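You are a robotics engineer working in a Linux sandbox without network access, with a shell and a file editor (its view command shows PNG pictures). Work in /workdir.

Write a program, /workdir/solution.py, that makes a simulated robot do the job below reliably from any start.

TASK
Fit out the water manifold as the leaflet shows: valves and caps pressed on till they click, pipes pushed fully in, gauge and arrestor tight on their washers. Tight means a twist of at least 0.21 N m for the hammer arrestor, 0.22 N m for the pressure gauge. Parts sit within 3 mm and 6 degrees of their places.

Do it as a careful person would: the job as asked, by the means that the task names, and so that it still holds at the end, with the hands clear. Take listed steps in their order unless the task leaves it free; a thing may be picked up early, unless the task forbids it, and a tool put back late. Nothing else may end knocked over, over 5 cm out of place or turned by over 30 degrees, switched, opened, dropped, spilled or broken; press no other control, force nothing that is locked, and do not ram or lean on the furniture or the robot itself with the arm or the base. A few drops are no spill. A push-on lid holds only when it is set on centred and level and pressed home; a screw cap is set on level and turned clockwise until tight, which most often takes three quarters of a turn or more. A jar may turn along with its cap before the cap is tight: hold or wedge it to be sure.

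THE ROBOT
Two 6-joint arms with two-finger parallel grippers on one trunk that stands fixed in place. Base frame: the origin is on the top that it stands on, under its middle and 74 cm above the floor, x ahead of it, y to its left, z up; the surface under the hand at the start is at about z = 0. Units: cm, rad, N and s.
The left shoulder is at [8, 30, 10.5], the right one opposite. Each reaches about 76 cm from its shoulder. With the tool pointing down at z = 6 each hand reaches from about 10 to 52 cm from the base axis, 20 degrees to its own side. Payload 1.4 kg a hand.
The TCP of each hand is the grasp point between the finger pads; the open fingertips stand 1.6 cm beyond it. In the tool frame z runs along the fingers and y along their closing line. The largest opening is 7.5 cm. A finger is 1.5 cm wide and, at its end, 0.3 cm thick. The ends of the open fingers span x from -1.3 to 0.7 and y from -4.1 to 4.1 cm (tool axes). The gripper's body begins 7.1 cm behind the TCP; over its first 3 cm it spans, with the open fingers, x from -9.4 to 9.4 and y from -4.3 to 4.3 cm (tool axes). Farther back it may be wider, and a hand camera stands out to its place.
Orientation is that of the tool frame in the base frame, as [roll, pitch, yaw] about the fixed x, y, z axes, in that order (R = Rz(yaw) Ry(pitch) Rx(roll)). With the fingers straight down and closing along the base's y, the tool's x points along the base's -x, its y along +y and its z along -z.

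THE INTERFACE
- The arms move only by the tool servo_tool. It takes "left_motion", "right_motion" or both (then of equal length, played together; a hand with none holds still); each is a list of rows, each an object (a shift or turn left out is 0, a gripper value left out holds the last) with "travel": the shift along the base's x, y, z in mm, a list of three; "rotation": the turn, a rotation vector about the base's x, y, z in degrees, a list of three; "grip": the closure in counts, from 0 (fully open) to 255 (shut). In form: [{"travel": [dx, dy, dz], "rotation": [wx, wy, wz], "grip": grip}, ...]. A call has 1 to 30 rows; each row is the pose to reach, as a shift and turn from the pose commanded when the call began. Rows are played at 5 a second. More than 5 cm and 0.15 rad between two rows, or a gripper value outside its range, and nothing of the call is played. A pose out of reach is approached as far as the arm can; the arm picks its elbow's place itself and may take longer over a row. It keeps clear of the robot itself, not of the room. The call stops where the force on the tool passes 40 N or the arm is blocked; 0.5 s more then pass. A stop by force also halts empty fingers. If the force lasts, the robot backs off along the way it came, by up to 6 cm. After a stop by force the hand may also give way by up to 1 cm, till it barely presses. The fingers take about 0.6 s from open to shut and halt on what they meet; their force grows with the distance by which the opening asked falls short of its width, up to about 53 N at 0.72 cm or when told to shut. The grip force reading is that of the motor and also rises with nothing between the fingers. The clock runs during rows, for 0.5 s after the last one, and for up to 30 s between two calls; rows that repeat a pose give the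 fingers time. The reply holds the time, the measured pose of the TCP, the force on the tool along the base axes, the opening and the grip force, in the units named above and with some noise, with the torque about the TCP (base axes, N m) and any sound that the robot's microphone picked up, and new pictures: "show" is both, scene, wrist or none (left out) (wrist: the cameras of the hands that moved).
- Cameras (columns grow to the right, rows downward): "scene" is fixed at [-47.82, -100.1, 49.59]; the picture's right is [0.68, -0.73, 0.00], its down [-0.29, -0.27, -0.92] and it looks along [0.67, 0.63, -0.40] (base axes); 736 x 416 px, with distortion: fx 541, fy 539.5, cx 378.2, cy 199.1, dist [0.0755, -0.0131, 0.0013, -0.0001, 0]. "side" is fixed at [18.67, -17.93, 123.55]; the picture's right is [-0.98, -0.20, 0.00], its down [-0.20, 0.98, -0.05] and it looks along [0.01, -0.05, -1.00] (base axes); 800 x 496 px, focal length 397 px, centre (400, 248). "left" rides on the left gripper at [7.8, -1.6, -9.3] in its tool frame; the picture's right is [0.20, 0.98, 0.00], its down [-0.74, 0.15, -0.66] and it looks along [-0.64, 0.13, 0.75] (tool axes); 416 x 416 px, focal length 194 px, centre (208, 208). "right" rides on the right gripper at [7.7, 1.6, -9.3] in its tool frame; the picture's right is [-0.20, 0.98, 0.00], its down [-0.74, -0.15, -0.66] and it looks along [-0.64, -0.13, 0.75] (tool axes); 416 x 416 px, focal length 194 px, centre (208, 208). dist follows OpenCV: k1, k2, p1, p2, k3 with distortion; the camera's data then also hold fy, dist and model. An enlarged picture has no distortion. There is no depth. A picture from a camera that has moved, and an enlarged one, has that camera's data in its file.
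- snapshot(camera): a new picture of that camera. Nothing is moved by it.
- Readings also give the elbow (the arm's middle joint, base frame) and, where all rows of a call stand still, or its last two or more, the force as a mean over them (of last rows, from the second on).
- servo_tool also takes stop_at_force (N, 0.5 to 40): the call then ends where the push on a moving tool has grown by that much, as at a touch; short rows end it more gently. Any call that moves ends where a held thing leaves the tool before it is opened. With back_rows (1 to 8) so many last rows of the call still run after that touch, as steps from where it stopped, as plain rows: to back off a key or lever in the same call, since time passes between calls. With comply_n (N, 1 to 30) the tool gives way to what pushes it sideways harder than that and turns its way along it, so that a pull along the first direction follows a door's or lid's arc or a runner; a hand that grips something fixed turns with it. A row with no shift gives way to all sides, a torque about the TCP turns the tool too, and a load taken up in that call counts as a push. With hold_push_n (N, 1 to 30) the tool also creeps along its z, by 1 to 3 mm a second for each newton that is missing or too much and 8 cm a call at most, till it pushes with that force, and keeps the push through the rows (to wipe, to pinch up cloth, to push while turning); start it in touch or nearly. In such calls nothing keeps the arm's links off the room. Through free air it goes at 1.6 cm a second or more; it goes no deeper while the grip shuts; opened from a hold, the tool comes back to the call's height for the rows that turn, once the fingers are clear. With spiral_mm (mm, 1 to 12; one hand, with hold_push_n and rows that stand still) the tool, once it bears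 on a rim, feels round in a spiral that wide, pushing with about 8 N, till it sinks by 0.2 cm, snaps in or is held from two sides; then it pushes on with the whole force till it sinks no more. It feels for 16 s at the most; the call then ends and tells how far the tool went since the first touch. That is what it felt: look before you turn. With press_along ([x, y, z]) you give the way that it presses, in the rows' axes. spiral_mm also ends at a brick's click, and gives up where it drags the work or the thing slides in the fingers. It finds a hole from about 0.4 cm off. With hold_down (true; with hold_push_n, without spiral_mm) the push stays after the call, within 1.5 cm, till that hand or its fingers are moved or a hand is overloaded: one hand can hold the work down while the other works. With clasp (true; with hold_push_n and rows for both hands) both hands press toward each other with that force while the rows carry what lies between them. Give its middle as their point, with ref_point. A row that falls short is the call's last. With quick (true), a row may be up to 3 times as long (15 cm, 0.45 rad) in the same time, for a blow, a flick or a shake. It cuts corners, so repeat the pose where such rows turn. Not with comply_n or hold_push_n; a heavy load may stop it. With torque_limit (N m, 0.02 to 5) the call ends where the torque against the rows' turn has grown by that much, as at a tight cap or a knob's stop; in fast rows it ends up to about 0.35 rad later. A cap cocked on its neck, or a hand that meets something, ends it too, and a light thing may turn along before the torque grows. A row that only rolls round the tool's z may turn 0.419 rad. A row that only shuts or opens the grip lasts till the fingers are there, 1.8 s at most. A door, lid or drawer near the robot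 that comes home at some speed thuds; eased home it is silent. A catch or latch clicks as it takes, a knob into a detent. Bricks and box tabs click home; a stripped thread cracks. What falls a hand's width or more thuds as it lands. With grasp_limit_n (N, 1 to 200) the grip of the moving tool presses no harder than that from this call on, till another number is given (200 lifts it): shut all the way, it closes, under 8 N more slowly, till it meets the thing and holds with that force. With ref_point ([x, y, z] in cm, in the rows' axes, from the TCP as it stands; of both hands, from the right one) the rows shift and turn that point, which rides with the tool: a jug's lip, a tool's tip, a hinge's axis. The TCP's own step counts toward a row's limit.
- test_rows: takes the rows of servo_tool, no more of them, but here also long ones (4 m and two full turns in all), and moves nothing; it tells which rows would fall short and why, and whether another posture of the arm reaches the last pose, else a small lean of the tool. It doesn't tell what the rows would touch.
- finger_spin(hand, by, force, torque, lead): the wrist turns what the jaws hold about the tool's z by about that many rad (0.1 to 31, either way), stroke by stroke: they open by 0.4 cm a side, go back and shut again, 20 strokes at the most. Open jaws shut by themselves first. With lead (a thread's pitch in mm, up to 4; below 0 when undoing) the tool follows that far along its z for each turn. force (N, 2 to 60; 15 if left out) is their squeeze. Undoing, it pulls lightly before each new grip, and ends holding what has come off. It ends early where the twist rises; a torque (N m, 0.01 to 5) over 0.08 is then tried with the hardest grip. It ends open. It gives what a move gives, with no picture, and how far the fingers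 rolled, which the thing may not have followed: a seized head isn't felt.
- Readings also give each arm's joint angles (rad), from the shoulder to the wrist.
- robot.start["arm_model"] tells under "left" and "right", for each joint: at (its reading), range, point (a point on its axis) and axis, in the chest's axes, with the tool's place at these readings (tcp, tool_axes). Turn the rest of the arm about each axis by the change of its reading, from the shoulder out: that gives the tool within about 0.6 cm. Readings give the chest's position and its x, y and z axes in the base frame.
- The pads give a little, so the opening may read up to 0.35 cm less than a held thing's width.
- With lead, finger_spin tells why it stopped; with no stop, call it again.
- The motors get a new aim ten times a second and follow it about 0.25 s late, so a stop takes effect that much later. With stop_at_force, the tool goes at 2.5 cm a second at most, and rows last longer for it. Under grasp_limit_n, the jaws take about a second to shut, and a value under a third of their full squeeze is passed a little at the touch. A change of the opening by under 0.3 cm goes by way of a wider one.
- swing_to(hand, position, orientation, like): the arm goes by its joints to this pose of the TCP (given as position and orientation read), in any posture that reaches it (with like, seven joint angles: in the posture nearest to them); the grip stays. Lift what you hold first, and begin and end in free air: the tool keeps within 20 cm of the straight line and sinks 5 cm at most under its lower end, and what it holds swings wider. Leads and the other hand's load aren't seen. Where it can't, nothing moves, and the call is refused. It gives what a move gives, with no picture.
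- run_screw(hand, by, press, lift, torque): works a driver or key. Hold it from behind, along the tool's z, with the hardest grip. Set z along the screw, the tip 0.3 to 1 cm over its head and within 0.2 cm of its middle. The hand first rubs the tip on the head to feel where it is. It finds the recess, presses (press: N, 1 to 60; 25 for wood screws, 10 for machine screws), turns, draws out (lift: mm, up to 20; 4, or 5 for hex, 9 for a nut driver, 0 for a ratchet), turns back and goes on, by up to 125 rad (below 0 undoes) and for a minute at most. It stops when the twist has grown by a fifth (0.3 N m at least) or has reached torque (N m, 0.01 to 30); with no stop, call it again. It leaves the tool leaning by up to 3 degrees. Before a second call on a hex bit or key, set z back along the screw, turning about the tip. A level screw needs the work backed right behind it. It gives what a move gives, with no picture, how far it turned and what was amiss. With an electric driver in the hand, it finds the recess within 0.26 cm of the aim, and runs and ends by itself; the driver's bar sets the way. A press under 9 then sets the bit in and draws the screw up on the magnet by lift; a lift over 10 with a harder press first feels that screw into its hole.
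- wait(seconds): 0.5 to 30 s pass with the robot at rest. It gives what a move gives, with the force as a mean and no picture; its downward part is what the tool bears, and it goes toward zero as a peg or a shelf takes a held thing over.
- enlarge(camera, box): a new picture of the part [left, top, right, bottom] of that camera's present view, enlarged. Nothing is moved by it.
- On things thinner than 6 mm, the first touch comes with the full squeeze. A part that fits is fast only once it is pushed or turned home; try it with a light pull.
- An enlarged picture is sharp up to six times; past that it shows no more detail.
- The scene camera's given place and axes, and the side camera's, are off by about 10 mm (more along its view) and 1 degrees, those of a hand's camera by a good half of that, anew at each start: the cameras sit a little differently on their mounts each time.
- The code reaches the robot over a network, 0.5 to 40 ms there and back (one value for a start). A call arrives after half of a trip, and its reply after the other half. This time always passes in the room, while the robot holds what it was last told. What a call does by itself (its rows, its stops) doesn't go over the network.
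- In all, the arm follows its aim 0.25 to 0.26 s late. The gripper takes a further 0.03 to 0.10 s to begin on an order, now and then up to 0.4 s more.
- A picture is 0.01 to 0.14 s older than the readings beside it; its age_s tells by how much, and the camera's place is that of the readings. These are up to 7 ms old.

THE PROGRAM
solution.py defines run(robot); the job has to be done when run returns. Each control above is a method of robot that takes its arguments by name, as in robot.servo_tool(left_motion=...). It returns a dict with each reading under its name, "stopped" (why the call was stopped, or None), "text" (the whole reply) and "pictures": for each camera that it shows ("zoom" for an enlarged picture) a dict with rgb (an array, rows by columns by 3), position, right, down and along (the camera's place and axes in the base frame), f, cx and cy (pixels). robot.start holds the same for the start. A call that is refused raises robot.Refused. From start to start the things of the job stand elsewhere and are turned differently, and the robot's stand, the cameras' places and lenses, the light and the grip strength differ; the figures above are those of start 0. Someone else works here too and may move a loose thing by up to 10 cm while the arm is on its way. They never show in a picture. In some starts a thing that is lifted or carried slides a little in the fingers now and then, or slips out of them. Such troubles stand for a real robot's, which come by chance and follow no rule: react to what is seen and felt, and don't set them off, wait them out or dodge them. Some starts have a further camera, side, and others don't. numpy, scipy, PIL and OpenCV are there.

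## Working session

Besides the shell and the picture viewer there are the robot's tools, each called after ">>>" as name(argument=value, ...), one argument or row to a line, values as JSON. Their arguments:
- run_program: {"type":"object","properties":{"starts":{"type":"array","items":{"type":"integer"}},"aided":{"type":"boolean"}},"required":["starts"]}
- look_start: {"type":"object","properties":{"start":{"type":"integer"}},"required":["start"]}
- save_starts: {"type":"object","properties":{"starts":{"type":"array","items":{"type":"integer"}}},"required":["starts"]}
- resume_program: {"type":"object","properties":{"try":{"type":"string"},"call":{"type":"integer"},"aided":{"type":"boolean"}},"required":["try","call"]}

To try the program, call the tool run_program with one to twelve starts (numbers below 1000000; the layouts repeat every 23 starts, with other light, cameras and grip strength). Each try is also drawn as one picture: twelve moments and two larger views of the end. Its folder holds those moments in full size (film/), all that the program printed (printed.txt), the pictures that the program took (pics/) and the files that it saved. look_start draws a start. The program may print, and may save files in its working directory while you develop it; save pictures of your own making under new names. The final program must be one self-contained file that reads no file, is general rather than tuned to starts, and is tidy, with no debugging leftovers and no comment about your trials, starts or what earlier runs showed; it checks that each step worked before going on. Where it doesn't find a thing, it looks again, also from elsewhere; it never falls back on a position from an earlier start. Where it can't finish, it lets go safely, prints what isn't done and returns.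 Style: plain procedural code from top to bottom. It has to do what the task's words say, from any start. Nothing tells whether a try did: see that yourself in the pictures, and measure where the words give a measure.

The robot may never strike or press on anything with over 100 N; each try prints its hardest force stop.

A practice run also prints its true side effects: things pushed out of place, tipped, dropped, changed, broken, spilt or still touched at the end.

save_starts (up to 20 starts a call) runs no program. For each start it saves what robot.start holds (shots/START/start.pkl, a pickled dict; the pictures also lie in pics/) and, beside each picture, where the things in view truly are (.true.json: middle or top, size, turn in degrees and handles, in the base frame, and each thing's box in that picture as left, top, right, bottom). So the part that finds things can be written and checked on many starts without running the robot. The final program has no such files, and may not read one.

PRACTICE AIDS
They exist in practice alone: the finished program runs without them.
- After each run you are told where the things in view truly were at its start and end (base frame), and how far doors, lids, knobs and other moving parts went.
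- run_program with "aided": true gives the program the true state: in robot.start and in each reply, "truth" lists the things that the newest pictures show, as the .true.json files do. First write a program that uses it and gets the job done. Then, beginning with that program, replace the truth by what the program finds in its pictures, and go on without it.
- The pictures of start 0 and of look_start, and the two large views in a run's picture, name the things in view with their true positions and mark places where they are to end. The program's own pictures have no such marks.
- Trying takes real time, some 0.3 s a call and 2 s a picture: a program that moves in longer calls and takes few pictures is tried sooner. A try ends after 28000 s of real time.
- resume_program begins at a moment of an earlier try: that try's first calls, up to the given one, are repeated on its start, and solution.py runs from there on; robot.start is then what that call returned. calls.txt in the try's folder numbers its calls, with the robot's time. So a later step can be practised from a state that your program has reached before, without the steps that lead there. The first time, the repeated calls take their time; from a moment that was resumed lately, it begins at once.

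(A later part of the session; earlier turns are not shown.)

```bash
cd /workdir && cat src/20_models.py src/65_grasp.py src/78_handle.py
```

```text
# ---------------------------------------------------------------- shapes of the things

def rod(paint, radius, low, high, bevels=(0.0, 0.0), pose=SAME, sides=36):
    """A convex piece that is round about the z axis of the pose, with bevelled ends."""
    profile = {(radius - bevels[0], low), (radius, low + bevels[0]),
               (radius, high - bevels[1]), (radius - bevels[1], high)}
    points = np.vstack([(all_round(Z, sides) @ at(r, 0, z))[:, :3, 3] for r, z in sorted(profile)])
    return {"paint": paint, "points": apply(pose, points), "frame": pose @ at(z=(low + high) / 2),
            "half": np.array([radius, radius, (high - low) / 2]), "corner": radius}


def block(paint, one, other, bevel=0.0, pose=SAME):
    """A box between two corners, with bevelled edges."""
    low, high = np.minimum(one, other), np.maximum(one, other)
    points = [corner for inset in (1 - np.eye(3)) * bevel
              for corner in itertools.product(*zip(low + inset, high - inset))]
    return {"paint": paint, "points": apply(pose, points), "frame": pose @ at(*(low + high) / 2),
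            "half": (high - low) / 2, "corner": 0.0}


def shape(pieces, step=0.2):
    """Join convex pieces. An edge sample holds its place, direction, two face normals and sharpness."""
    edges = []
    for piece in pieces:
        hull, first = ConvexHull(piece["points"]), len(edges)
        normals = hull.equations[:, :3] * ([-1, -1, 1] if piece["paint"] == "air" else 1)
        for face, corner in np.argwhere(hull.neighbors > np.arange(len(normals))[:, None]):
            one, other = normals[face], normals[hull.neighbors[face, corner]]
            a, b = piece["points"][np.delete(hull.simplices[face], corner)]
            if one @ other < 0.99999 and norm(b - a) > 0.06:
                count = max(1, round(norm(b - a) / step))
                rest = [*unit(b - a), *one, *other, one @ other < 0.87]
                edges += [[*(a + (b - a) * (k + 0.5) / count), *rest] for k in range(count)]
        piece["planes"] = np.unique(hull.equations.round(6), axis=0)
        piece["middle"] = (piece["points"].min(0) + piece["points"].max(0)) / 2
        piece["size"] = norm(piece["points"] - piece["middle"], axis=1).max()
        piece["dots"] = piece["points"] if piece["size"] < 7 else np.array(edges[first:])[:, :3]
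    points = np.vstack([piece["points"] for piece in pieces])
    middle = (points.min(0) + points.max(0)) / 2
    return {"pieces": pieces, "edges": np.random.default_rng(0).permutation(edges), "points": points,
            "low": points.min(0), "high": points.max(0), "middle": middle, "size": norm(points - middle, axis=1).max()}


STUBS = (14.7, 9.3, 3.9, -3.9, -9.3, -14.7)
BOSS_Y, BOSS_TOP, BOSS_SEAT = 21.5, 7.18, 5.45
STUB_TOP, STUB_SEAT = 7.6, 5.42
OUTLET = at(z=3.68) @ turn(X, QUARTER)
LEAFLET_SLANT = turn(Y, 0.5)


def manifold_shape():
    pieces = [block("white", (-4.84, -25.55, 0), (4.84, 25.55, 1.53), 0.12)]
    for end, paint in ((1, "red"), (-1, "blue")):
        pieces += [block(paint, (-4.37, end * 8.35, 1), (-2.64, end * 17.26, 1.54)),
                   rod("copper", 1.26, 1.63, 23.96, (0.25, 0.25), at(z=3.61) @ turn(X, -end * QUARTER)),
                   rod("brass", 1.68, 4.23, BOSS_SEAT, (0, 0.16), at(y=end * BOSS_Y), sides=6),
                   rod("brass", 0.98, 5, BOSS_TOP, (0, 0.1), at(y=end * BOSS_Y))]
        for x, y in itertools.product((-1.38, 1.38), (end * 6.61, end * 18.1)):
            pieces.append(block(paint, (x - 0.46, y - 0.56, 1), (x + 0.46, y + 0.56, 4.36), 0.13))
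    for y in STUBS:
        pieces += [rod("copper", 1.22, 4, STUB_SEAT, (0, 0.15), at(y=y)),
                   rod("copper", 0.8, 5, STUB_TOP, (0, 0.14), at(y=y))]
    return shape(pieces, 0.3)


def finger_shape(side):
    """One finger, with its pad in the plane y = 0. A level is z, two bounds of x and two of y."""
    levels = [(1.42, -0.39, 0.5, 0, 0.156), (1.265, -0.64, 0.72, -0.016, 0.195), (-1.37, -2.96, 0.744, 0.078, 0.66),
              (-5.2, -5.9, 0.78, 0.205, 2.225), (-6.2, -6.8, 0.42, 0.33, 2.48)]
    rings = [[(x, side * y, z) for x in (back, front) for y in (inner, outer)]
             for z, back, front, inner, outer in levels]
    finger = shape([{"paint": "black", "points": np.vstack(part)} for part in (rings[:3], rings[2:])], 0.08)
    edges = finger["edges"]
    true_edge = (edges[:, Z] > -6.1) & (edges[:, X] > -5.3) & ((abs(edges[:, 5]) > 0.05) | (edges[:, Z] > 0))
    finger["edges"] = edges[true_edge] * ([1] * 12 + [0])
    return finger


SHAPES = {
    "manifold": manifold_shape(),
    "washer": shape([rod("green", 1.6, 0.07, 0.43, sides=60), rod("air", 1.055, 0.069, 0.431, sides=48)]),
    "arrestor": shape([rod("brass", 1.57, 0, 2.08), rod("copper", 1.385, 1, 8.8, (0, 0.5))]),
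    "gauge": shape([rod("brass", 1.55, 0, 3), rod("black", 2.58, 2.15, 4.4, (0.22, 0.22), sides=60),
                    rod("white", 2.34, 4.3, 4.401, sides=60)]),
    "cap": shape([rod("black", 1.26, 0, 2.78, (0, 0.13))]),
    "valve": shape([rod("black", 1.42, 0, 0.45, (0.08, 0)), rod("brass", 1.4, 0.45, 5.18, (0, 0.16)),
                    rod("brass", 0.9, 5, 5.63, pose=turn(Z, QUARTER), sides=6),
                    block("steel", (-0.33, -0.33, 5), (0.33, 0.33, 6.77)),
                    rod("brass", 1.2, 1.24, 3.31, pose=OUTLET), rod("black", 1.22, 3.31, 3.81, (0, 0.08), OUTLET),
                    rod("hole", 0.98, 3, 3.82, pose=OUTLET)]),
    "pipe": shape([rod("colour", 0.8, -4.5, 4.5, (0.1, 0.1)), rod("hole", 0.6, -4.501, 4.501)]),
    "handle": shape([block("colour", (-2, -0.8, 0), (2, 0.8, 1.8), 0.29)], 0.12),
    "finger+": finger_shape(1),
    "finger-": finger_shape(-1),
    "palm": shape([block("black", (-9.4, -6.3, -10.2), (1.0, 6.3, -6.4)), rod("black", 3.4, -15, -9, pose=at(-4.4))]),
    "parked hand": shape([block("black", (-11, -8, -27), (12, 8, -6)), block("black", (-9, -7, -7), (2, 7, 2))], 3),
    "parked forearm": shape([block("black", (-11, -5, -6), (5, 5, 28))], 3),
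    "parked upper arm": shape([rod("black", 5, -3, 31, sides=8)], 3),
    "upper arm": shape([rod("black", 3.6, -5, 28, sides=8)], 3),
    "foot": shape([block("black", (-4, -10.4, 0), (4, 10.4, 0.8)), rod("black", 6.4, 0, 8, sides=12),
                   rod("black", 5, 8, 15, sides=12)], 3),
    "mast": shape([rod("black", 5.8, 0, 5.3, sides=12), rod("black", 4.3, 5, 10, sides=12),
                   rod("black", 3, 0, 70, pose=at(1, 0, 6) @ turn(Y, -0.32), sides=8)], 3),
    "leaflet": shape([block("white", (0, -21, 0), (0.3, 21, 30), pose=LEAFLET_SLANT)], 0.5),
    "backdrop": shape([block("white", (0, -120, -5), (2, 120, 90))], 5),
}


# ---------------------------------------------------------------- choosing grasps

FLIP = np.array([SAME, turn(Y, np.pi)])
ROUND = all_round(Z, 24)
# The turns that leave a part looking the same.
ALIKE = {"washer": (FLIP[:, None] @ at(z=-0.25) @ ROUND).reshape(-1, 4, 4) + (at(z=0.25) - SAME),
         "pipe": (FLIP[:, None] @ ROUND).reshape(-1, 4, 4), "arrestor": ROUND, "gauge": ROUND, "cap": ROUND,
         "valve": SAME[None], "handle": all_round(Z, 2)}
# Where a part can be pinched: a frame whose y is the closing line, the width there, how far beyond
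# the TCP that frame lies, and what it costs to fit the part when held so.
PINCHES = {
    "washer": [(at(z=0.25), 3.2, 1.0, 0), (at(z=0.25), 3.2, 1.42, 3)],
    "arrestor": [(at(z=3.9), 2.77, 0.0, 0), (at(z=4.4), 2.77, 0.5, 1), (at(z=7), 2.77, 0.3, 4)],
    "gauge": [(at(z=3.27), 5.16, 0.2, 0), (at(z=3.27), 5.16, 0.7, 1)],
    "cap": [(at(z=1.7), 2.52, 0.3, 0), (at(z=1.5), 2.52, 0.6, 1)],
    "valve": [(at(z=z) @ turn(Z, yaw * QUARTER), 2.8, depth, cost)
              for z, yaws, depth, cost in ((3.6, (1, 3), 0.2, 0), (4.4, (1, 3), 0.4, 2), (1.4, (0, 2), 0.4, 9))
              for yaw in yaws] + [(at(z=6.65) @ yaw, 0.8, 0.95, np.inf) for yaw in all_round(Z, 8)],
    "pipe": [(at(z=z), 1.6, 0.95, cost) for z, cost in ((2.2, 0), (1, 1), (0, 2))],
    "handle": [(at(z=1.05), 1.6, 0.8, 0), (at(z=1.05) @ turn(Z, QUARTER), 4.0, 0.8, 3)],
}
# The turns in which a part can be set down on the table on its way.
RESTS = {"washer": [SAME], "arrestor": [SAME], "gauge": [SAME], "cap": [SAME, turn(Y, QUARTER)],
         "valve": [SAME, turn(Y, QUARTER), turn(Y, -QUARTER)], "pipe": [turn(Y, QUARTER)],
         "handle": [SAME, turn(X, QUARTER)]}
HAND_CORNERS = np.array([(0.5, 0, 1.55, 1), (-0.5, 0, 1.55, 1), (-10, 0, -6, 1), (10.5, 0, -9, 1)]).T
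SPARE = 1.8


def resting(kind, pose, level=0.0):
    """The pose raised or lowered till the part's lowest point is at that level."""
    return at(z=level - apply(pose, SHAPES[kind]["points"])[:, Z].min()) @ pose


def grasps(arm, kind):
    """The ways to hold a part, each with the tool's pose on it."""
    found = []
    for (frame, width, depth, cost), lean in itertools.product(PINCHES[kind], np.radians(np.arange(-180, 180, 10))):
        pose = frame @ turn(Y, np.pi + lean) @ at(z=-depth)
        if clearance(moved(pose, hand_balls(arm, width + 0.4)), [{"kind": kind, "pose": SAME}]) > 0.1:
            slant = abs(lean) - 1.3 if kind == "pipe" else lean
            found.append({"arm": arm, "pose": pose, "width": width, "depth": depth,
                          "cost": cost + 10 * slant ** 2 if abs(slant) < 0.9 else np.inf})
    return found


def free_spots(job, part):
    """Bare places on the table that are handy for the one arm, for the other and for both."""
    spots = np.array(list(itertools.product(np.arange(-22, 15, 3.0), np.arange(-45, 46, 3.0), [1.0], [0.0])))
    things = around(job, job["arms"][0], part)
    room = np.array([clearance(spot[None], things, 9.0) for spot in spots])
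    distances = np.array([norm(spots[:, :2] - arm["stand"][:2, 3], axis=1) for arm in job["arms"]])
    reach, cramped, chosen = abs(distances - 32), (room < 4.5) | (distances.min(0) < 20), []
    for awkward in (*reach, reach.max(0), reach.max(0)):
        taken = [norm(spots - spot, axis=1) < 8 for spot in chosen]
        best = np.argmax(room - (awkward / 7) ** 2 - 99 * np.any([cramped, *taken], axis=0))
        chosen.append(spots[best])
    return [at(*spot[:2]) for spot in chosen]


def crowding(job, part, place, grasp, joints, slack=0.0):
    """What it costs that the open hand, coming down to this grasp, is close to things or cannot see past them."""
    arm, things = grasp["arm"], around(job, grasp["arm"], part)
    balls = arm_balls(arm, joints, grasp["width"] + SPARE)
    if headroom(balls) < -0.12 - 2 * slack or elbow_room(arm, joints) < -slack:
        return np.inf
    out = way_out(place @ grasp["pose"])
    balls = np.vstack([balls, moved(at(*2 * out), balls), moved(at(*5 * out), balls)])
    rooms = np.array([clearance(balls, [thing], 1.0) for thing in things])
    above = eased(arm, at(*4.5 * out) @ tool_at(arm, joints[-1]))
    if rooms.min() < -0.1 - slack or leeway(above) < -0.02 or not permitted(job, arm, [above, *joints[::-1]]):
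        return np.inf
    eye, points = (place @ grasp["pose"] @ arm["camera"])[:3, 3], apply(place, SHAPES[part["kind"]]["edges"][:40, :3])
    unseen = sum(hidden_by(thing, eye, points, 0.3).mean() for thing in things)
    return 8 * ((1 - rooms) ** 2).sum() + 100 * (0.1 - rooms).clip(0).sum() + 12 * unseen ** 2


def plan(job, part, goal, stopovers):
    """The first move on the cheapest way to take a part to its goal, perhaps by way of the stopovers.

    A stage is a pose of the part; a hold is one grasp of it at one stage. Gives the move and the cost.
    """
    kind = part["kind"]
    stages = np.array([part["pose"], goal, *stopovers])
    ways = [grasp for arm in job["arms"] for grasp in grasps(arm, kind)]
    places = (stages[:, None] @ ALIKE[kind]).reshape(-1, 4, 4)
    stage_of = np.repeat(np.arange(len(stages)), len(ALIKE[kind]))
    right_way = (stage_of != 1) | (places[:, :3, Z] @ goal[:3, Z] > 0)
    backs = np.where(stage_of[:, None, None] == 1, at(*(FITS[kind][1] + 0.7) * goal[:3, Z]), at(z=2.5))
    steepest = np.where(stage_of == 1, 0.8, 0.1) if kind == "pipe" else 0.28
    holds = []
    for number, grasp in enumerate(ways):
        tools = places @ grasp["pose"]
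        slope = abs(tools[:, Z, Y])
        fair = np.flatnonzero(right_way & (slope < steepest) & (tools[:, Z, Z] < -0.2)
                              & ((tools[:, Z] @ HAND_CORNERS).min(1) > -0.1))
        joints = joints_for(grasp["arm"], tools[fair])
        backed = joints_for(grasp["arm"], backs[fair] @ tools[fair])
        slack = np.minimum(leeway(joints), leeway(backed) + 0.03)
        cost = 30 * (0.25 - slack).clip(0) ** 2 + 4 * (1 + tools[fair, Z, Z]) + 10 * slope[fair]
        cost += 4 * (grasp["width"] < 1)
        if kind in THREADED:
            cost += (stage_of[fair] == 1) * 40 / (0.1 + ((stage_of[fair] == 1) & (slack > 0.04)).sum())
        for tool in job["setbacks"]:
            cost += 6 * np.exp(-((tools[fair] - tool) ** 2 @ [3, 3, 3, 0.05]).sum(1))
        holds.append(np.c_[fair, np.full(len(fair), number), cost + 0.1 * abs(joints[:, 5]), joints, backed][slack > 0.04])
    holds = np.vstack(holds)
    place, way, cost = holds[:, 0].astype(int), holds[:, 1].astype(int), holds[:, 2]
    stage, checked = stage_of[place], set()

    def cheapest(values, groups, count):
        least = np.full(count, np.inf)
        np.minimum.at(least, groups, values)
        return least

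    while len(checked) < 1500:
        puts = [np.where(stage == 1, cost + np.array([grasp["cost"] for grasp in ways])[way], np.inf)]
        takes = [cost + cheapest(puts[0], way, len(ways))[way]]
        for _ in range(3 if len(stopovers) else 0):
            puts.append(np.where(stage > 1, cost + 6 + cheapest(takes[-1], stage, len(stages))[stage], np.inf))
            takes.append(cost + cheapest(puts[-1], way, len(ways))[way])
        totals = [np.min(take[stage == 0], initial=np.inf) for take in takes]
        if min(totals) == np.inf:
            break
        steps, here = [], 0
        for level in range(np.argmin(totals), -1, -1):
            steps.append(np.argmin(np.where(stage == here, takes[level], np.inf)))
            steps.append(np.argmin(np.where(way == way[steps[-1]], puts[level], np.inf)))
            here = stage[steps[-1]]
        if checked.issuperset(steps):
            grasp = ways[way[steps[0]]]
            log("plan", kind, len(holds), len(checked), totals, grasp["arm"]["name"], cost[steps], holds[steps, 3:9].ravel())  #D
            return dict(grasp, start=places[place[steps[0]]], end=places[place[steps[1]]],
                        final=len(steps) == 2), min(totals)
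        for k in set(steps) - checked:
            postures = holds[k, 3:].reshape(2, 6)[:1 + (stage[k] == 1)]
            cost[k] += crowding(job, part, places[place[k]], ways[way[k]], postures)
            checked.add(k)
    return None, np.inf


def next_move(job, parts, goal):
    """Which of these parts to take, and how: straight to the goal or, if that is awkward, to a better place first."""
    choices = [(None, None, np.inf)]
    for part in parts:
        part["pose"] = resting(part["kind"], part["pose"], max(heights(part).min(), 0))
        choices.append((part, *plan(job, part, goal, [])))
    for part in parts if min(choice[2] for choice in choices) > 16 else []:
        kind = part["kind"]
        stopovers = [resting(kind, spot @ yaw @ rest) for spot in free_spots(job, part) for rest in RESTS[kind]
                     for yaw in all_round(Z, 1 if len(ALIKE[kind]) > 2 and rest[Z, Z] > 0.9 else 8)]
        balls, things = np.c_[SHAPES[kind]["edges"][:60, :3], np.ones(60)], around(job, job["arms"][0], part)
        stopovers = [place for place in stopovers if clearance(moved(place, balls), things) > 0]
        choices.append((part, *plan(job, part, goal, stopovers)))
    return min(choices, key=lambda choice: choice[2])[:2]


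def way_out(tool):
    """The steepest way up that keeps both open fingers off what lies between them."""
    return unit(UP - tool[:3, Y] * tool[Z, Y])


# ---------------------------------------------------------------- picking up and setting down

IN_HAND = np.array([0.03, 0.15, 0.06, 0.35, 0.06, 0.35])


def check_place(job, arm, part):
    """Look closely at a part and correct its pose. Tells whether it is there."""
    view = photograph(arm, middle(part), span(part))
    painted = paints_about(job, arm, view, part)
    sights = [(view, part["kind"], SAME, hand_in(view) + [MANIFOLD] + standing_in(job, view, part))]
    shifted = dict(part)
    place_by_colour(view, painted, shifted)
    pose, score, _ = best_of(fit(sights, guess["pose"], part["spread"], CLOSELY, middle(guess))
                             for guess in (part, shifted))
    pose = unspun(part["kind"], pose, part["pose"])
    agreement = colour_match(view, painted, dict(part, pose=pose))[0]
    log(" check_place", part["kind"], view["id"], score, agreement, gap(part["pose"], pose) * ([57.3] * 3 + [1] * 3), pose[:3, 3])  #D
    mark("fit%04d" % view["id"], (view["eye"], part["kind"], pose))  #D
    if score < 0.22 or agreement < 0:
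        return False
    part["pose"] = pose
    return True


def holding(arm):
    return arm["load"] is not None and arm["width"] > 0.25


def check_hold(job, arm):
    """Measure how the part sits between the fingers, where it may have slid. Tells whether it is there."""
    if not holding(arm):
        log("LOST")  #D
        return False
    part, tool = arm["load"], tool_now(arm)
    part["pose"] = tool @ part["held"]
    view = photograph(arm, middle(part), span(part))
    others = [dict(thing, pose=inv(tool) @ thing["pose"]) for thing in [MANIFOLD] + standing_in(job, view, part)]
    view["eye"] = arm["camera"]
    sights, pivot = [(view, part["kind"], SAME, hand_in(view) + others)], np.zeros(3)
    held, score, _ = best_of(fit(sights, part["gripped"], IN_HAND / 3.5, CLOSELY[skip:], pivot) for skip in (0, 2))
    fits = [fit(sights, part["held"], IN_HAND, CLOSELY, pivot)]
    if max(score, fits[0][1]) < 0.42:
        fits += [fit(sights, at(x, 0, z) @ turn(Y, swing) @ part["held"], IN_HAND, CLOSELY, pivot, 250)
                 for x, z, swing in itertools.product((-0.5, 0, 0.5), (-0.4, 0.6), (-0.3, 0, 0.3))]
    if arm["width"] < 1:
        fits += [fit(sights, part["held"] @ turn(Z, spin), IN_HAND.clip(0.1), CLOSELY, pivot, 250)
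                 for spin in np.linspace(-0.8, 0.8, 7)]
    slid, better, _ = best_of(fits)
    first = score  #D
    if better > 1.25 * score:
        held, score = slid, better
        part["gripped"] = unspun(part["kind"], slid, part["held"])
    held = unspun(part["kind"], held, part["held"])
    log(" check_hold", part["kind"], view["id"], first, better, "SLID" if score == better else "", gap(part["held"], held) * ([57.3] * 3 + [1] * 3), held[:3, 3], arm["width"])  #D
    mark("fit%04d" % view["id"], (view["eye"], part["kind"], held))  #D
    mark("hold%04d" % view["id"], (dict(part), others))  #D
    if score < 0.2:
        return False
    part["held"], part["pose"] = held, tool @ held
    return True


def close_in(job, arm, part, grasp, short):
    """Lower the open fingers round a part, to that much short of a grasp, till the picture shows it between them."""
    lead, allowed = np.zeros(3), np.array([0.25, 0.3, 0.2 if np.ptp(heights(part)) < 2 or arm["width"] < 3 else 0.35])
    for attempt in range(4):
        tool = at(*lead + short * UP) @ part["pose"] @ grasp
        if attempt:
            slide(arm, at(z=heights(part).max() + 2.5 - tool_now(arm)[Z, 3]) @ tool_now(arm))
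        path = line(arm, at(z=max(heights(part).max() + 1.8 - tool[Z, 3], 1)) @ tool, tool)
        if not (len(path) and follow(arm, path, 0.3, False) and check_place(job, arm, part)):
            return False
        miss = gap(part["pose"] @ grasp, tool_now(arm))[3:] - short * UP
        log(" close_in", miss @ tool_now(arm)[:3, :3], arm["force"])  #D
        if (abs(miss @ tool_now(arm)[:3, :3]) < allowed * (1 + attempt / 3)).all():
            return True
        lead = (lead - 0.7 * miss).clip(-0.5, 0.5) * (norm(miss) < 1)
    return False


def let_go(arm):
    """Take the strain off the arm, open the fingers and lift them clear of the part."""
    part = arm["load"]
    part["pose"], arm["load"] = tool_now(arm) @ part["held"], None
    relax(arm)
    set_jaws(arm, arm["width"] + SPARE)
    tool = tool_now(arm)
    slide(arm, at(*way_out(tool) * (heights(part).max() + 3.2 - tool[Z, 3])) @ tool)


def set_down(job, arm, place):
    """Stand the held part on the table. Tells whether the hand got there."""
    part = arm["load"]
    if not (travel(job, arm, eased(arm, at(z=3) @ place @ inv(part["held"]))) and check_hold(job, arm)):
        return False
    slide(arm, at(z=0.3) @ place @ inv(part["held"]), 0.25, False)
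    press(arm, at(z=-0.15) @ place @ inv(part["held"]), tool_now(arm)[:3, 3], -1.5 * UP)
    let_go(arm)
    part.update(pose=place, spread=ON_A_TOP)
    log("DOWN", place[:3, 3])  #D
    return True


def put_aside(job, arm):
    """Get rid of a part that cannot be fitted as it is held, as gently as the room allows."""
    part = arm["load"]
    kind = part["kind"]
    log("ASIDE")  #D
    if holding(arm):
        lies = sorted(LIES[kind], key=lambda lie: -((lie @ ALIKE[kind])[:, Z, :3] @ part["pose"][Z, :3]).max())
        lie = max(lies[0] @ ALIKE[kind], key=lambda pose: pose[Z, :3] @ part["pose"][Z, :3])
        places = np.array([resting(kind, spot @ yaw @ lie) for spot in free_spots(job, part) for yaw in ROUND])
        joints = joints_for(arm, at(z=1) @ places @ inv(part["held"]))
        handy = (k for k in np.argsort(-leeway(joints)) if leeway(joints[k]) > 0 and free_room(job, arm, joints[k]) > 0.7)
        if any(set_down(job, arm, places[k]) for k in itertools.islice(handy, 2)):
            return
    if holding(arm):
        spot = min(free_spots(job, part), key=lambda spot: abs(norm(gap(arm["stand"], spot)[3:]) - 30))
        tools = spot @ at(z=10) @ ROUND @ turn(Y, np.pi)
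        joints = joints_for(arm, tools)
        travel(job, arm, joints[np.argmax(leeway(joints))])
        part["pose"] = tool_now(arm) @ part["held"]
        slide(arm, at(z=0.3 - min(heights(part).min(), tool_now(arm)[Z, 3] - 1.6)) @ tool_now(arm), 0.25, False)
    let_go(arm)


def take_hold(job, part, move):
    """Shut the fingers on a part where it lies. Tells whether they have it."""
    arm, grasp = move["arm"], move["pose"]
    part["pose"], tool = move["start"], move["start"] @ grasp
    above = at(z=heights(part).max() + 3.2 - tool[Z, 3])
    if not travel(job, arm, eased(arm, above @ tool)):
        return False
    set_jaws(arm, 7.5)
    look_round(job, arm, part)
    if not check_place(job, arm, part):
        forget(job, part)
        look_round(job, arm)
        return False
    joints = joints_for(arm, part["pose"] @ grasp)
    if (norm(gap(tool, part["pose"] @ grasp) * [4, 4, 4, 1, 1, 1]) > 1.5 or leeway(joints) < -0.03
            or crowding(job, part, part["pose"], move, [joints], 0.4) == np.inf):
        return False
    set_jaws(arm, move["width"] + SPARE)
    flanked = part["kind"] == "pipe" or move["width"] < 1
    shallow = flanked or move["depth"] > 1.2
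    if not close_in(job, arm, part, grasp, 0.45 * shallow):
        slide(arm, above @ tool_now(arm))
        return False
    if flanked:
        # Narrowed fingers come down on top of a rack's ribs or a valve's nut, and so cannot pinch them.
        set_jaws(arm, move["width"] + 0.3)
    if shallow:
        press(arm, at(z=-0.2) @ part["pose"] @ grasp, tool_now(arm)[:3, 3], -1.5 * UP)
        log(" touch", gap(part["pose"] @ grasp, tool_now(arm))[3:], arm["force"])  #D
    held = inv(tool_now(arm)) @ part["pose"]
    set_jaws(arm, 0)
    part["held"] = part["gripped"] = at(y=-(held @ grasp)[Y, 3]) @ held
    arm["load"] = part
    log(" shut", arm["width"])  #D
    if abs(arm["width"] + 0.1 - move["width"]) > 0.4:
        let_go(arm)
    return holding(arm)


def lift(job, arm):
    """Raise the part that was just gripped. Tells whether it came along; if not, it is left where it lay."""
    tool = tool_now(arm)
    if slide(arm, at(z=3.5) @ tool) and check_hold(job, arm):
        return True
    if holding(arm):
        slide(arm, tool, 0.3, False)
    let_go(arm)
    return False
```

```bash
cd /workdir && cat src/80_mount.py src/90_job.py src/75_survey.py
```

```text
# ---------------------------------------------------------------- fitting a part

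# For each kind: its seat on the manifold or on a valve, how deep it goes on, and the pushes to try (N).
FITS = {"washer": (at(z=BOSS_SEAT), 1.73, [0.5, 1]), "arrestor": (at(z=6.6), 0.58, []), "gauge": (at(z=6.6), 0.58, []),
        "cap": (at(z=STUB_SEAT), 2.18, range(8, 25, 4)), "pipe": (OUTLET @ at(z=5.95), 2.36, range(2, 11, 2)),
        "valve": (at(z=STUB_SEAT) @ turn(Z, -QUARTER), 2.18, range(8, 25, 4)),
        "handle": (at(z=5.63), 1.14, range(3, 13, 3))}
CLICKING, THREADED = ("cap", "valve"), ("arrestor", "gauge")
TIGHT_LEVEL, THREAD_DROP, TIGHT_TWIST = 5.9, 0.18 / (2 * np.pi), 0.4
# Where to feel for an opening that the part misses although the two look lined up.
FEELERS = 0.2 * np.array([(0, 0), (0, 0), (1, 0), (0, 1), (0, -1), (-1, 0), (1.4, 1.4), (1.4, -1.4), (-1.4, 0)])


def tip_of(part):
    return np.array([0.0, 0.0, SHAPES[part["kind"]]["low"][Z]])


def offset(part, pose, goal):
    """Where a part's tip is from its place, in the goal's axes."""
    return apply(inv(goal) @ pose, tip_of(part)) - tip_of(part)


def started(part, goal):
    """Whether a part is some way on its place."""
    off = offset(part, part["pose"], goal)
    return off[Z] < FITS[part["kind"]][1] - 0.28 and norm(off[:2]) < 0.3


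def sight_up(job, arm, goal, free=False):
    """Look at the held part and its place together. Gives the goal as the arm reckons it; None without the part."""
    if not check_hold(job, arm):
        return None
    part = arm["load"]
    tip = apply(part["pose"], tip_of(part))
    view = photograph(arm, tip, 22)
    take_fix(arm, view, standing_in(job, view), free)
    part["pose"] = tool_now(arm) @ part["held"]
    aim = at(*apply(tool_now(arm) @ inv(tool_in(view)), tip) - tip) @ goal
    log(" SIGHT", part["kind"], offset(part, part["pose"], aim), np.degrees(gap(aim, part["pose"])[:3]), "drift", aim[:3, 3] - goal[:3, 3], arm["force"])  #D
    return aim


def push(arm, aim, force):
    """Press the held part on along the way to its place. Gives how far it went."""
    part = arm["load"]
    out = offset(part, tool_now(arm) @ part["held"], aim)[Z]
    ahead = aim @ at(z=max(out - 0.6, -0.2))
    if out > -0.9 and holding(arm):
        press(arm, ahead @ inv(part["held"]), apply(ahead, tip_of(part)), -force * aim[:3, Z])
    log("  push", force, offset(part, tool_now(arm) @ part["held"], aim), np.degrees(gap(aim, tool_now(arm) @ part["held"])[:3]), arm["force"])  #D
    return out - offset(part, tool_now(arm) @ part["held"], aim)[Z]


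def enter(job, arm, goal):
    """Start the held part onto its place. Gives the goal as the arm reckons it, or None if it would not go."""
    part = arm["load"]
    depth, lead, misses = FITS[part["kind"]][1], np.zeros(2), 0
    if not travel(job, arm, eased(arm, at(z=1.8) @ goal @ at(z=depth + 0.7) @ inv(part["held"]))):
        return None
    aim = sight_up(job, arm, goal, True)
    for _ in range(12):
        if aim is None or misses == len(FEELERS):
            break
        back, rim, inside = (aim @ at(*lead + FEELERS[misses], depth + out) @ inv(part["held"])
                             for out in (0.7, 0.3, -0.3 if part["kind"] == "pipe" else -0.9))
        if leeway(joints_for(arm, np.array([rim, inside]))).min() < -0.04:
            break
        out = offset(part, part["pose"], aim)[Z]
        drawn_back = eased(arm, at(*goal[:3, Z] * max(depth + 0.5 - out, 0)) @ tool_now(arm))
        follow(arm, [drawn_back, run_up(arm, at(z=1) @ back, rim, apply(part["held"], tip_of(part)))], 0.4)
        if not follow(arm, [eased(arm, rim), eased(arm, inside)], 0.15, False):
            break
        if part["kind"] == "pipe":
            push(arm, aim @ at(*lead + FEELERS[misses]), 3)
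        aim = sight_up(job, arm, goal)
        if aim is not None:
            if started(part, aim):
                return aim
            miss = offset(part, part["pose"], aim)[:2] - FEELERS[misses]
            lead = (lead - 0.6 * miss).clip(-0.4, 0.4)
            misses += norm(miss) < 0.15
    slide(arm, at(z=1) @ at(*2 * goal[:3, Z]) @ tool_now(arm))
    return None


def push_home(job, arm, goal, aim):
    """Press the started part on, harder and rocking it where it sticks. Tells whether it went home."""
    part = arm["load"]
    for effort, rocking in ((1.0, 0.0), (1.2, 1.5), (1.4, 2.5)):
        for force, aside in zip(FITS[part["kind"]][2], rocking * FEELERS[1:]):
            while "snap" not in arm["heard"] and push(arm, aim @ at(*aside), effort * force) > 0.2:
                pass
        relax(arm)
        aim = sight_up(job, arm, goal)
        if aim is None:
            break
        out = offset(part, part["pose"], aim)[Z]
        if "snap" in arm["heard"] or (part["kind"] not in CLICKING and out < (0.9 if part["kind"] == "washer" else 0.2)):
            return True
    return "snap" in arm["heard"]


def twist_on(arm, drag):
    """Turn the held part on in small steps while the twist keeps rising. Tells whether it got tight."""
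    for step in range(7):
        aim = solve(nudge(chain(arm["aim"])[-1], np.array([0, 0, -0.06, 0, 0, 0])))
        if leeway(aim) < -0.02 or not play(arm, [aim] * 3):
            break
        log("  twist", arm["twist"], drag, arm["joints"])  #D
        if not 0.05 * (step - 1) < arm["twist"] - drag < TIGHT_TWIST:
            break
    return arm["twist"] - drag >= TIGHT_TWIST


def screw_down(job, arm, aim, fresh):
    """Turn the held part clockwise, stroke by stroke and slowly toward the end. Tells whether it got tight."""
    part = arm["load"]
    grasp, angles, things = inv(aim) @ tool_now(arm), np.arange(40, -41, -1) * 0.1, around(job, arm)
    free = [leeway(joints) > 0.03 and elbow_room(arm, joints) > 0 and clearance(arm_balls(arm, joints, 7.5), things) > 0.2
            for joints in joints_for(arm, aim @ turn(Z, angles) @ grasp)]
    first, last = 40 - np.cumprod(free[39::-1]).sum(), 40 + np.cumprod(free[41:]).sum()
    here, turned, opening, drags = 40, 0.0, arm["width"] + 2.6, [0.1]
    for _ in range(50):
        start, easy = here, fresh and turned + angles[here] - angles[last] < 20
        tools = aim @ at(z=fresh * max(TIGHT_LEVEL - aim[Z, 3], -turned * THREAD_DROP)) @ turn(Z, angles) @ grasp
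        through = follow(arm, joints_for(arm, at(z=-0.25) @ tools[start:last + 1]), 1.0 if easy else 0.6, False,
                         torque_limit=0.45 if easy else 0.3)
        here = first + np.argmin(norm(joints_for(arm, tools[first:last + 1]) - arm["joints"], axis=1))
        turned += angles[start] - angles[here]
        log(" stroke", first, start, here, last, turned, through, arm["twist"], arm["force"], arm["width"], tool_now(arm)[Z, 3])  #D
        if through and arm["twist"] < np.median(drags) + 0.15:
            drags.append(arm["twist"])
        elif twist_on(arm, max(np.median(drags), 0)):
            return True
        if not holding(arm) or turned > 50:
            break
        if through or here > last - 4:
            set_jaws(arm, opening)
            follow(arm, joints_for(arm, tools[first:here + 1][::-1]))
            set_jaws(arm, 0)
            here = first
    return False


def in_place(job, arm, part, goal):
    """Look at a part that has been let go on its place. Tells whether it sits all the way on."""
    view = photograph(arm, apply(goal, SHAPES[part["kind"]]["middle"]), 20)
    part["pose"] = goal
    take_fix(arm, view, standing_in(job, view))
    sights = [(view, part["kind"], SAME, hand_in(view) + [MANIFOLD] + standing_in(job, view, part))]
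    axis = abs(goal[:3, Z])
    fits = [fit(sights, goal @ at(z=out), np.r_[0.01 + 0.1 * axis, 0.05 + 0.5 * axis], CLOSELY) for out in (0, 0.6, 1.2, 1.8)]
    pose, score, _ = fits[0] if fits[0][1] > best_of(fits)[1] - 0.1 else best_of(fits)
    step = gap(goal, unspun(part["kind"], pose, goal))
    home = "snap" in arm["heard"] or step[3:] @ goal[:3, Z] < (0.18 if part["kind"] == "pipe" else 0.3)
    part["pose"] = nudge(goal, step * np.r_[axis, axis * (not home)])
    agreement = colour_match(view, paints(view, []), part)[0]
    log(" IN PLACE", part["kind"], view["id"], fits[0][1], score, agreement, step * ([57.3] * 3 + [1] * 3))  #D
    mark("fit%04d" % view["id"], (view["eye"], part["kind"], pose))  #D
    return home and agreement > 0.1


def mount(job, move):
    """Fit the held part at the move's end and let go of it. Tells whether it is seen to sit there."""
    arm, goal = move["arm"], move["end"]
    part, arm["heard"] = arm["load"], ""
    threaded, aim = part["kind"] in THREADED, enter(job, arm, goal)
    if aim is None:
        job["setbacks"].append(goal @ inv(part["held"]))
        return False
    for attempt in range(3):
        if attempt and not take_hold(job, part, dict(move, start=part["pose"])):
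            break
        done = screw_down(job, arm, aim, attempt == 0) if threaded else push_home(job, arm, goal, aim)
        let_go(arm)
        seen = in_place(job, arm, part, at(z=threaded * (TIGHT_LEVEL - goal[Z, 3])) @ goal)
        if seen and (done or part["kind"] not in CLICKING + THREADED):
            return True
    return False


# ---------------------------------------------------------------- the job

# The leaflet's steps in their order: the kind of part, its colour and its place along the manifold.
VALVES = [("red", STUBS[0]), ("red", STUBS[2]), ("blue", STUBS[3]), ("blue", STUBS[4])]
STEPS = ([("washer", "", BOSS_Y), ("washer", "", -BOSS_Y), ("arrestor", "", BOSS_Y), ("gauge", "", -BOSS_Y),
          ("cap", "", STUBS[1]), ("cap", "", STUBS[5])] + [("valve", "", y) for _, y in VALVES]
         + [(kind, colour, y) for kind in ("pipe", "handle") for colour, y in VALVES])


def peer(job, wanted, point):
    """Look round a point from several sides till the wanted parts are known, however they lie."""
    arm = min(job["arms"], key=lambda each: abs(norm(each["stand"][:3, 3] - point) - 35))
    for heading in (0.0, np.pi, QUARTER):
        if not all_known(job, wanted) and face(job, arm, point * [1, 1, 0], 24, 0.35, heading):
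            look_round(job, arm)
            if not all_known(job, wanted):
                look_round(job, arm, tumbled=wanted[0][0])


def search(job, wanted, near):
    """Seek a missing part where it was last known, then all over the table, then at stray patches of its colour."""
    peer(job, wanted, near)
    job["hints"], visited = [], [near]
    sweep(job, wanted, 0.25)
    for paint, point in sorted(job["hints"], key=lambda hint: norm(hint[1] - near)):
        kind, colour = wanted[0]
        if kind in KINDS[paint] and colour in ("", paint) and min(norm(visited - point, axis=1)) > 10 > len(visited):
            visited.append(point)
            peer(job, wanted, point)


def do_step(job, number):
    """Fit one part, taking it up anew as often as it gets away. Tells whether it sits in its place."""
    kind, colour, y = STEPS[number]
    wanted = [step[:2] for step in STEPS[number:] if step[:2] == (kind, colour)]
    goal, near, searches = at(y=y) @ FITS[kind][0], np.array([-12.0, y, 0.0]), 0
    for valve in job["parts"]:
        if valve["fitted"] and valve["kind"] == "valve" and abs(valve["pose"][Y, 3] - y) < 1:
            goal = valve["pose"] @ FITS[kind][0]
    for _ in range(16):
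        log("STEP", number, kind, colour, y)  #D
        mark("job", (job, number))  #D
        part, move = next_move(job, loose(job, kind, colour), goal)
        if move is None:
            searches += 1
            if searches > 2:
                break
            for part in loose(job, kind, colour):
                forget(job, part)
            search(job, wanted + wanted[:searches - 1], near)
            continue
        arm, known = move["arm"], wanted[:len(loose(job, kind, colour))]
        if not (take_hold(job, part, move) and lift(job, arm)):
            job["setbacks"].append(move["start"] @ move["pose"])
        elif move["final"]:
            part["fitted"] = mount(job, move)
        elif not set_down(job, arm, move["end"]):
            job["setbacks"].append(move["end"] @ move["pose"])
        if part["fitted"]:
            return True
        if arm["load"]:
            put_aside(job, arm)
        near = middle(part)
        if not check_place(job, arm, part):
            forget(job, part)
            search(job, known, near)
        elif kind != "washer" and started(part, goal):
            break
    return False


def new_job(robot):
    return {"arms": [new_arm(robot, "right"), new_arm(robot, "left")], "fixtures": [MANIFOLD], "parts": [],
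            "setbacks": [], "hints": []}


def run(robot):
    job, done = new_job(robot), 0
    if get_bearings(job):
        sweep(job, [step[:2] for step in STEPS])
        while done < len(STEPS) and do_step(job, done):
            done += 1
        travel(job, job["arms"][0], parked(job["arms"][0]))
    if done < len(STEPS):
        print("Not fitted:", ", ".join(f"{colour} {kind}".strip() for kind, colour, _ in STEPS[done:]))
# ---------------------------------------------------------------- finding the manifold and the leaflet

ALONG = np.arange(-25, 25.1)
MANIFOLD_PROBES = np.array(probe_grid("white", [-3.5], ALONG[abs(abs(ALONG) - 12.8) > 4.6], 1.53)
                           + probe_grid("copper", [0], ALONG[abs(abs(ALONG) - 11) < 9], 3.6)
                           + probe_grid("red", [-4, -3], range(9, 18), 1.53)
                           + probe_grid("blue", [-4, -3], range(-17, -8), 1.53))


def find_manifold(arm, view):
    """Seek the manifold by its labels in one view, and calibrate the arm by it. Tells whether it showed."""
    painted, eye = paints(view, []), view["eye"][:3, 3]
    guesses, fits = [SAME], [(None, 0.35, None)]
    for end, paint in ((1, "red"), (-1, "blue")):
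        for label in patches(view, painted, paint):
            poses = np.vstack([at(*eye + far * (label - eye)) @ all_round(Z, 120) @ at(3.5, -end * along, -1.5)
                               for far in np.arange(0.85, 1.16, 0.05) for along in (9.8, 12.8, 15.8)])
            alike = likeness(view, poses, MANIFOLD_PROBES)
            guesses += [poses[k] for k in np.argsort(-alike)[:2] if alike[k] > 8]
    for guess in guesses:
        points = outline(view, "manifold", guess, hand_in(view), 600)[0]
        if len(points) > 450:
            found = fit([(view, "manifold", SAME, hand_in(view))], guess, np.repeat([0.08, 2], 3),
                        (20, 16, 12, 8, 8, 5, 3), points.mean(0), 300)
            if likeness(view, found[0][None], MANIFOLD_PROBES)[0] > 0:
                fits.append(found)
    pose = best_of(fits)[0]
    if pose is None:
        return False
    view["eye"] = inv(pose) @ view["eye"]
    if not arm["fixes"]:
        stand = inv(pose) @ arm["stand"]
        arm["stand"] = at(*stand[:2, 3]) @ turn(Z, np.arctan2(stand[Y, X], stand[X, X]))
    return take_fix(arm, view, [])


def find_leaflet(job, views):
    """Find the leaflet's stand behind the manifold. The arms keep in front of its top edge."""
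    across = np.linspace(-20.3, 20.3, 9)
    probes = np.array([(*apply(LEAFLET_SLANT, (0, y, z)), CODE["white"]) for y in across for z in (0.8, 4, 10, 18)]
                      + probe_grid("wood", [-1], across, 0) + probe_grid("wood", [0, 2, 4], [-22.5, 22.5], 0))
    spots = np.array([at(x, y) for x in np.arange(8, 45, 1.5) for y in range(-50, 51, 2)])
    poses = (spots[:, None] @ turn(Z, np.radians(np.arange(-40, 41, 5)))).reshape(-1, 4, 4)
    rough = poses[np.argmax(sum(likeness(view, poses, probes) for view in views))]
    pose, score, _ = fit([(view, "leaflet", SAME, hand_in(view)) for view in views], rough,
                         [0.001, 0.001, 0.1, 2, 2, 0.01], (12, 8, 6, 6), most=100)
    log("leaflet", score, pose[:2, 3], np.degrees(np.arctan2(pose[1, 0], pose[0, 0])))  #D
    job["fixtures"] += [{"kind": "leaflet", "pose": pose}, {"kind": "backdrop", "pose": at(pose[X, 3] + 15)}]
    return score > 0.3


def get_bearings(job):
    """Calibrate both arms on the manifold and find what stands in their way. Tells whether that worked."""
    views = []
    for arm in job["arms"]:
        follow(arm, [craned(arm, 0), tucked(arm, 0)])
        if not any(follow(arm, [tucked(arm, swing)]) and find_fingers(arm) for swing in (0, -0.6, 0.6, -1.2)):
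            return False
    for arm in job["arms"]:
        own = []
        for posture in [craned(arm, swing) for swing in (-0.4, 0.2, 0.8, 1.4)] + [tucked(arm, 1.4 - 0.7 * k) for k in range(4)]:
            follow(arm, [posture])
            own.append(photograph(arm))
        follow(arm, [parked(arm)])
        arm["table"] = np.median([tones(view)[:150] for view in own[1:-1]], axis=(0, 1, 2))
        for seeking in (True, False):
            for view in own:
                view.update(table=arm["table"], eye=tool_at(arm, view["joints"], view["way"]) @ arm["camera"])
                if seeking:
                    find_manifold(arm, view)
        views += own if arm["fixes"] else []
    job["arms"].sort(key=lambda arm: -len(arm["fixes"]))
    first, second = job["arms"]
    if not views or not find_leaflet(job, views):
        return False
    second.update(stand=nudge(first["stand"], first["trim"][:6]) @ inv(first["foot"]) @ second["foot"],
                  trim=np.zeros(len(TRIM_SPREAD)), fixes=[])
    for arm in (second, first):
        for y, heading, distance in ((14, 0, 34), (-14, 0, 34), (-12, 1.5, 26), (-15, -1.5, 26), (12, -1.5, 26), (15, 1.5, 26)):
            y = np.clip(y, arm["stand"][Y, 3] - 50, arm["stand"][Y, 3] + 50)
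            if face(job, arm, (0, y, 4), distance, 0.5, heading):
                find_manifold(arm, photograph(arm))
    return all(len(arm["fixes"]) > 1 for arm in job["arms"])


def loose(job, kind, colour):
    return [part for part in job["parts"] if (part["kind"], part["colour"], part["fitted"]) == (kind, colour, False)]


def all_known(job, wanted):
    return all(len(loose(job, *name)) >= wanted.count(name) for name in wanted)


def sweep(job, wanted, offset=0.0):
    """Look over the table with one arm after the other till all the wanted parts are known."""
    for arm in job["arms"]:
        swings = np.array([1.5, 0.75, 0, -0.75, -1.5]) + offset
        for posture in [craned(arm, swing) for swing in swings] + [tucked(arm, swing) for swing in swings[::-1]]:
            if all_known(job, wanted):
                return
            if free_room(job, arm, posture) > 1 and travel(job, arm, posture):
                look_round(job, arm)
```

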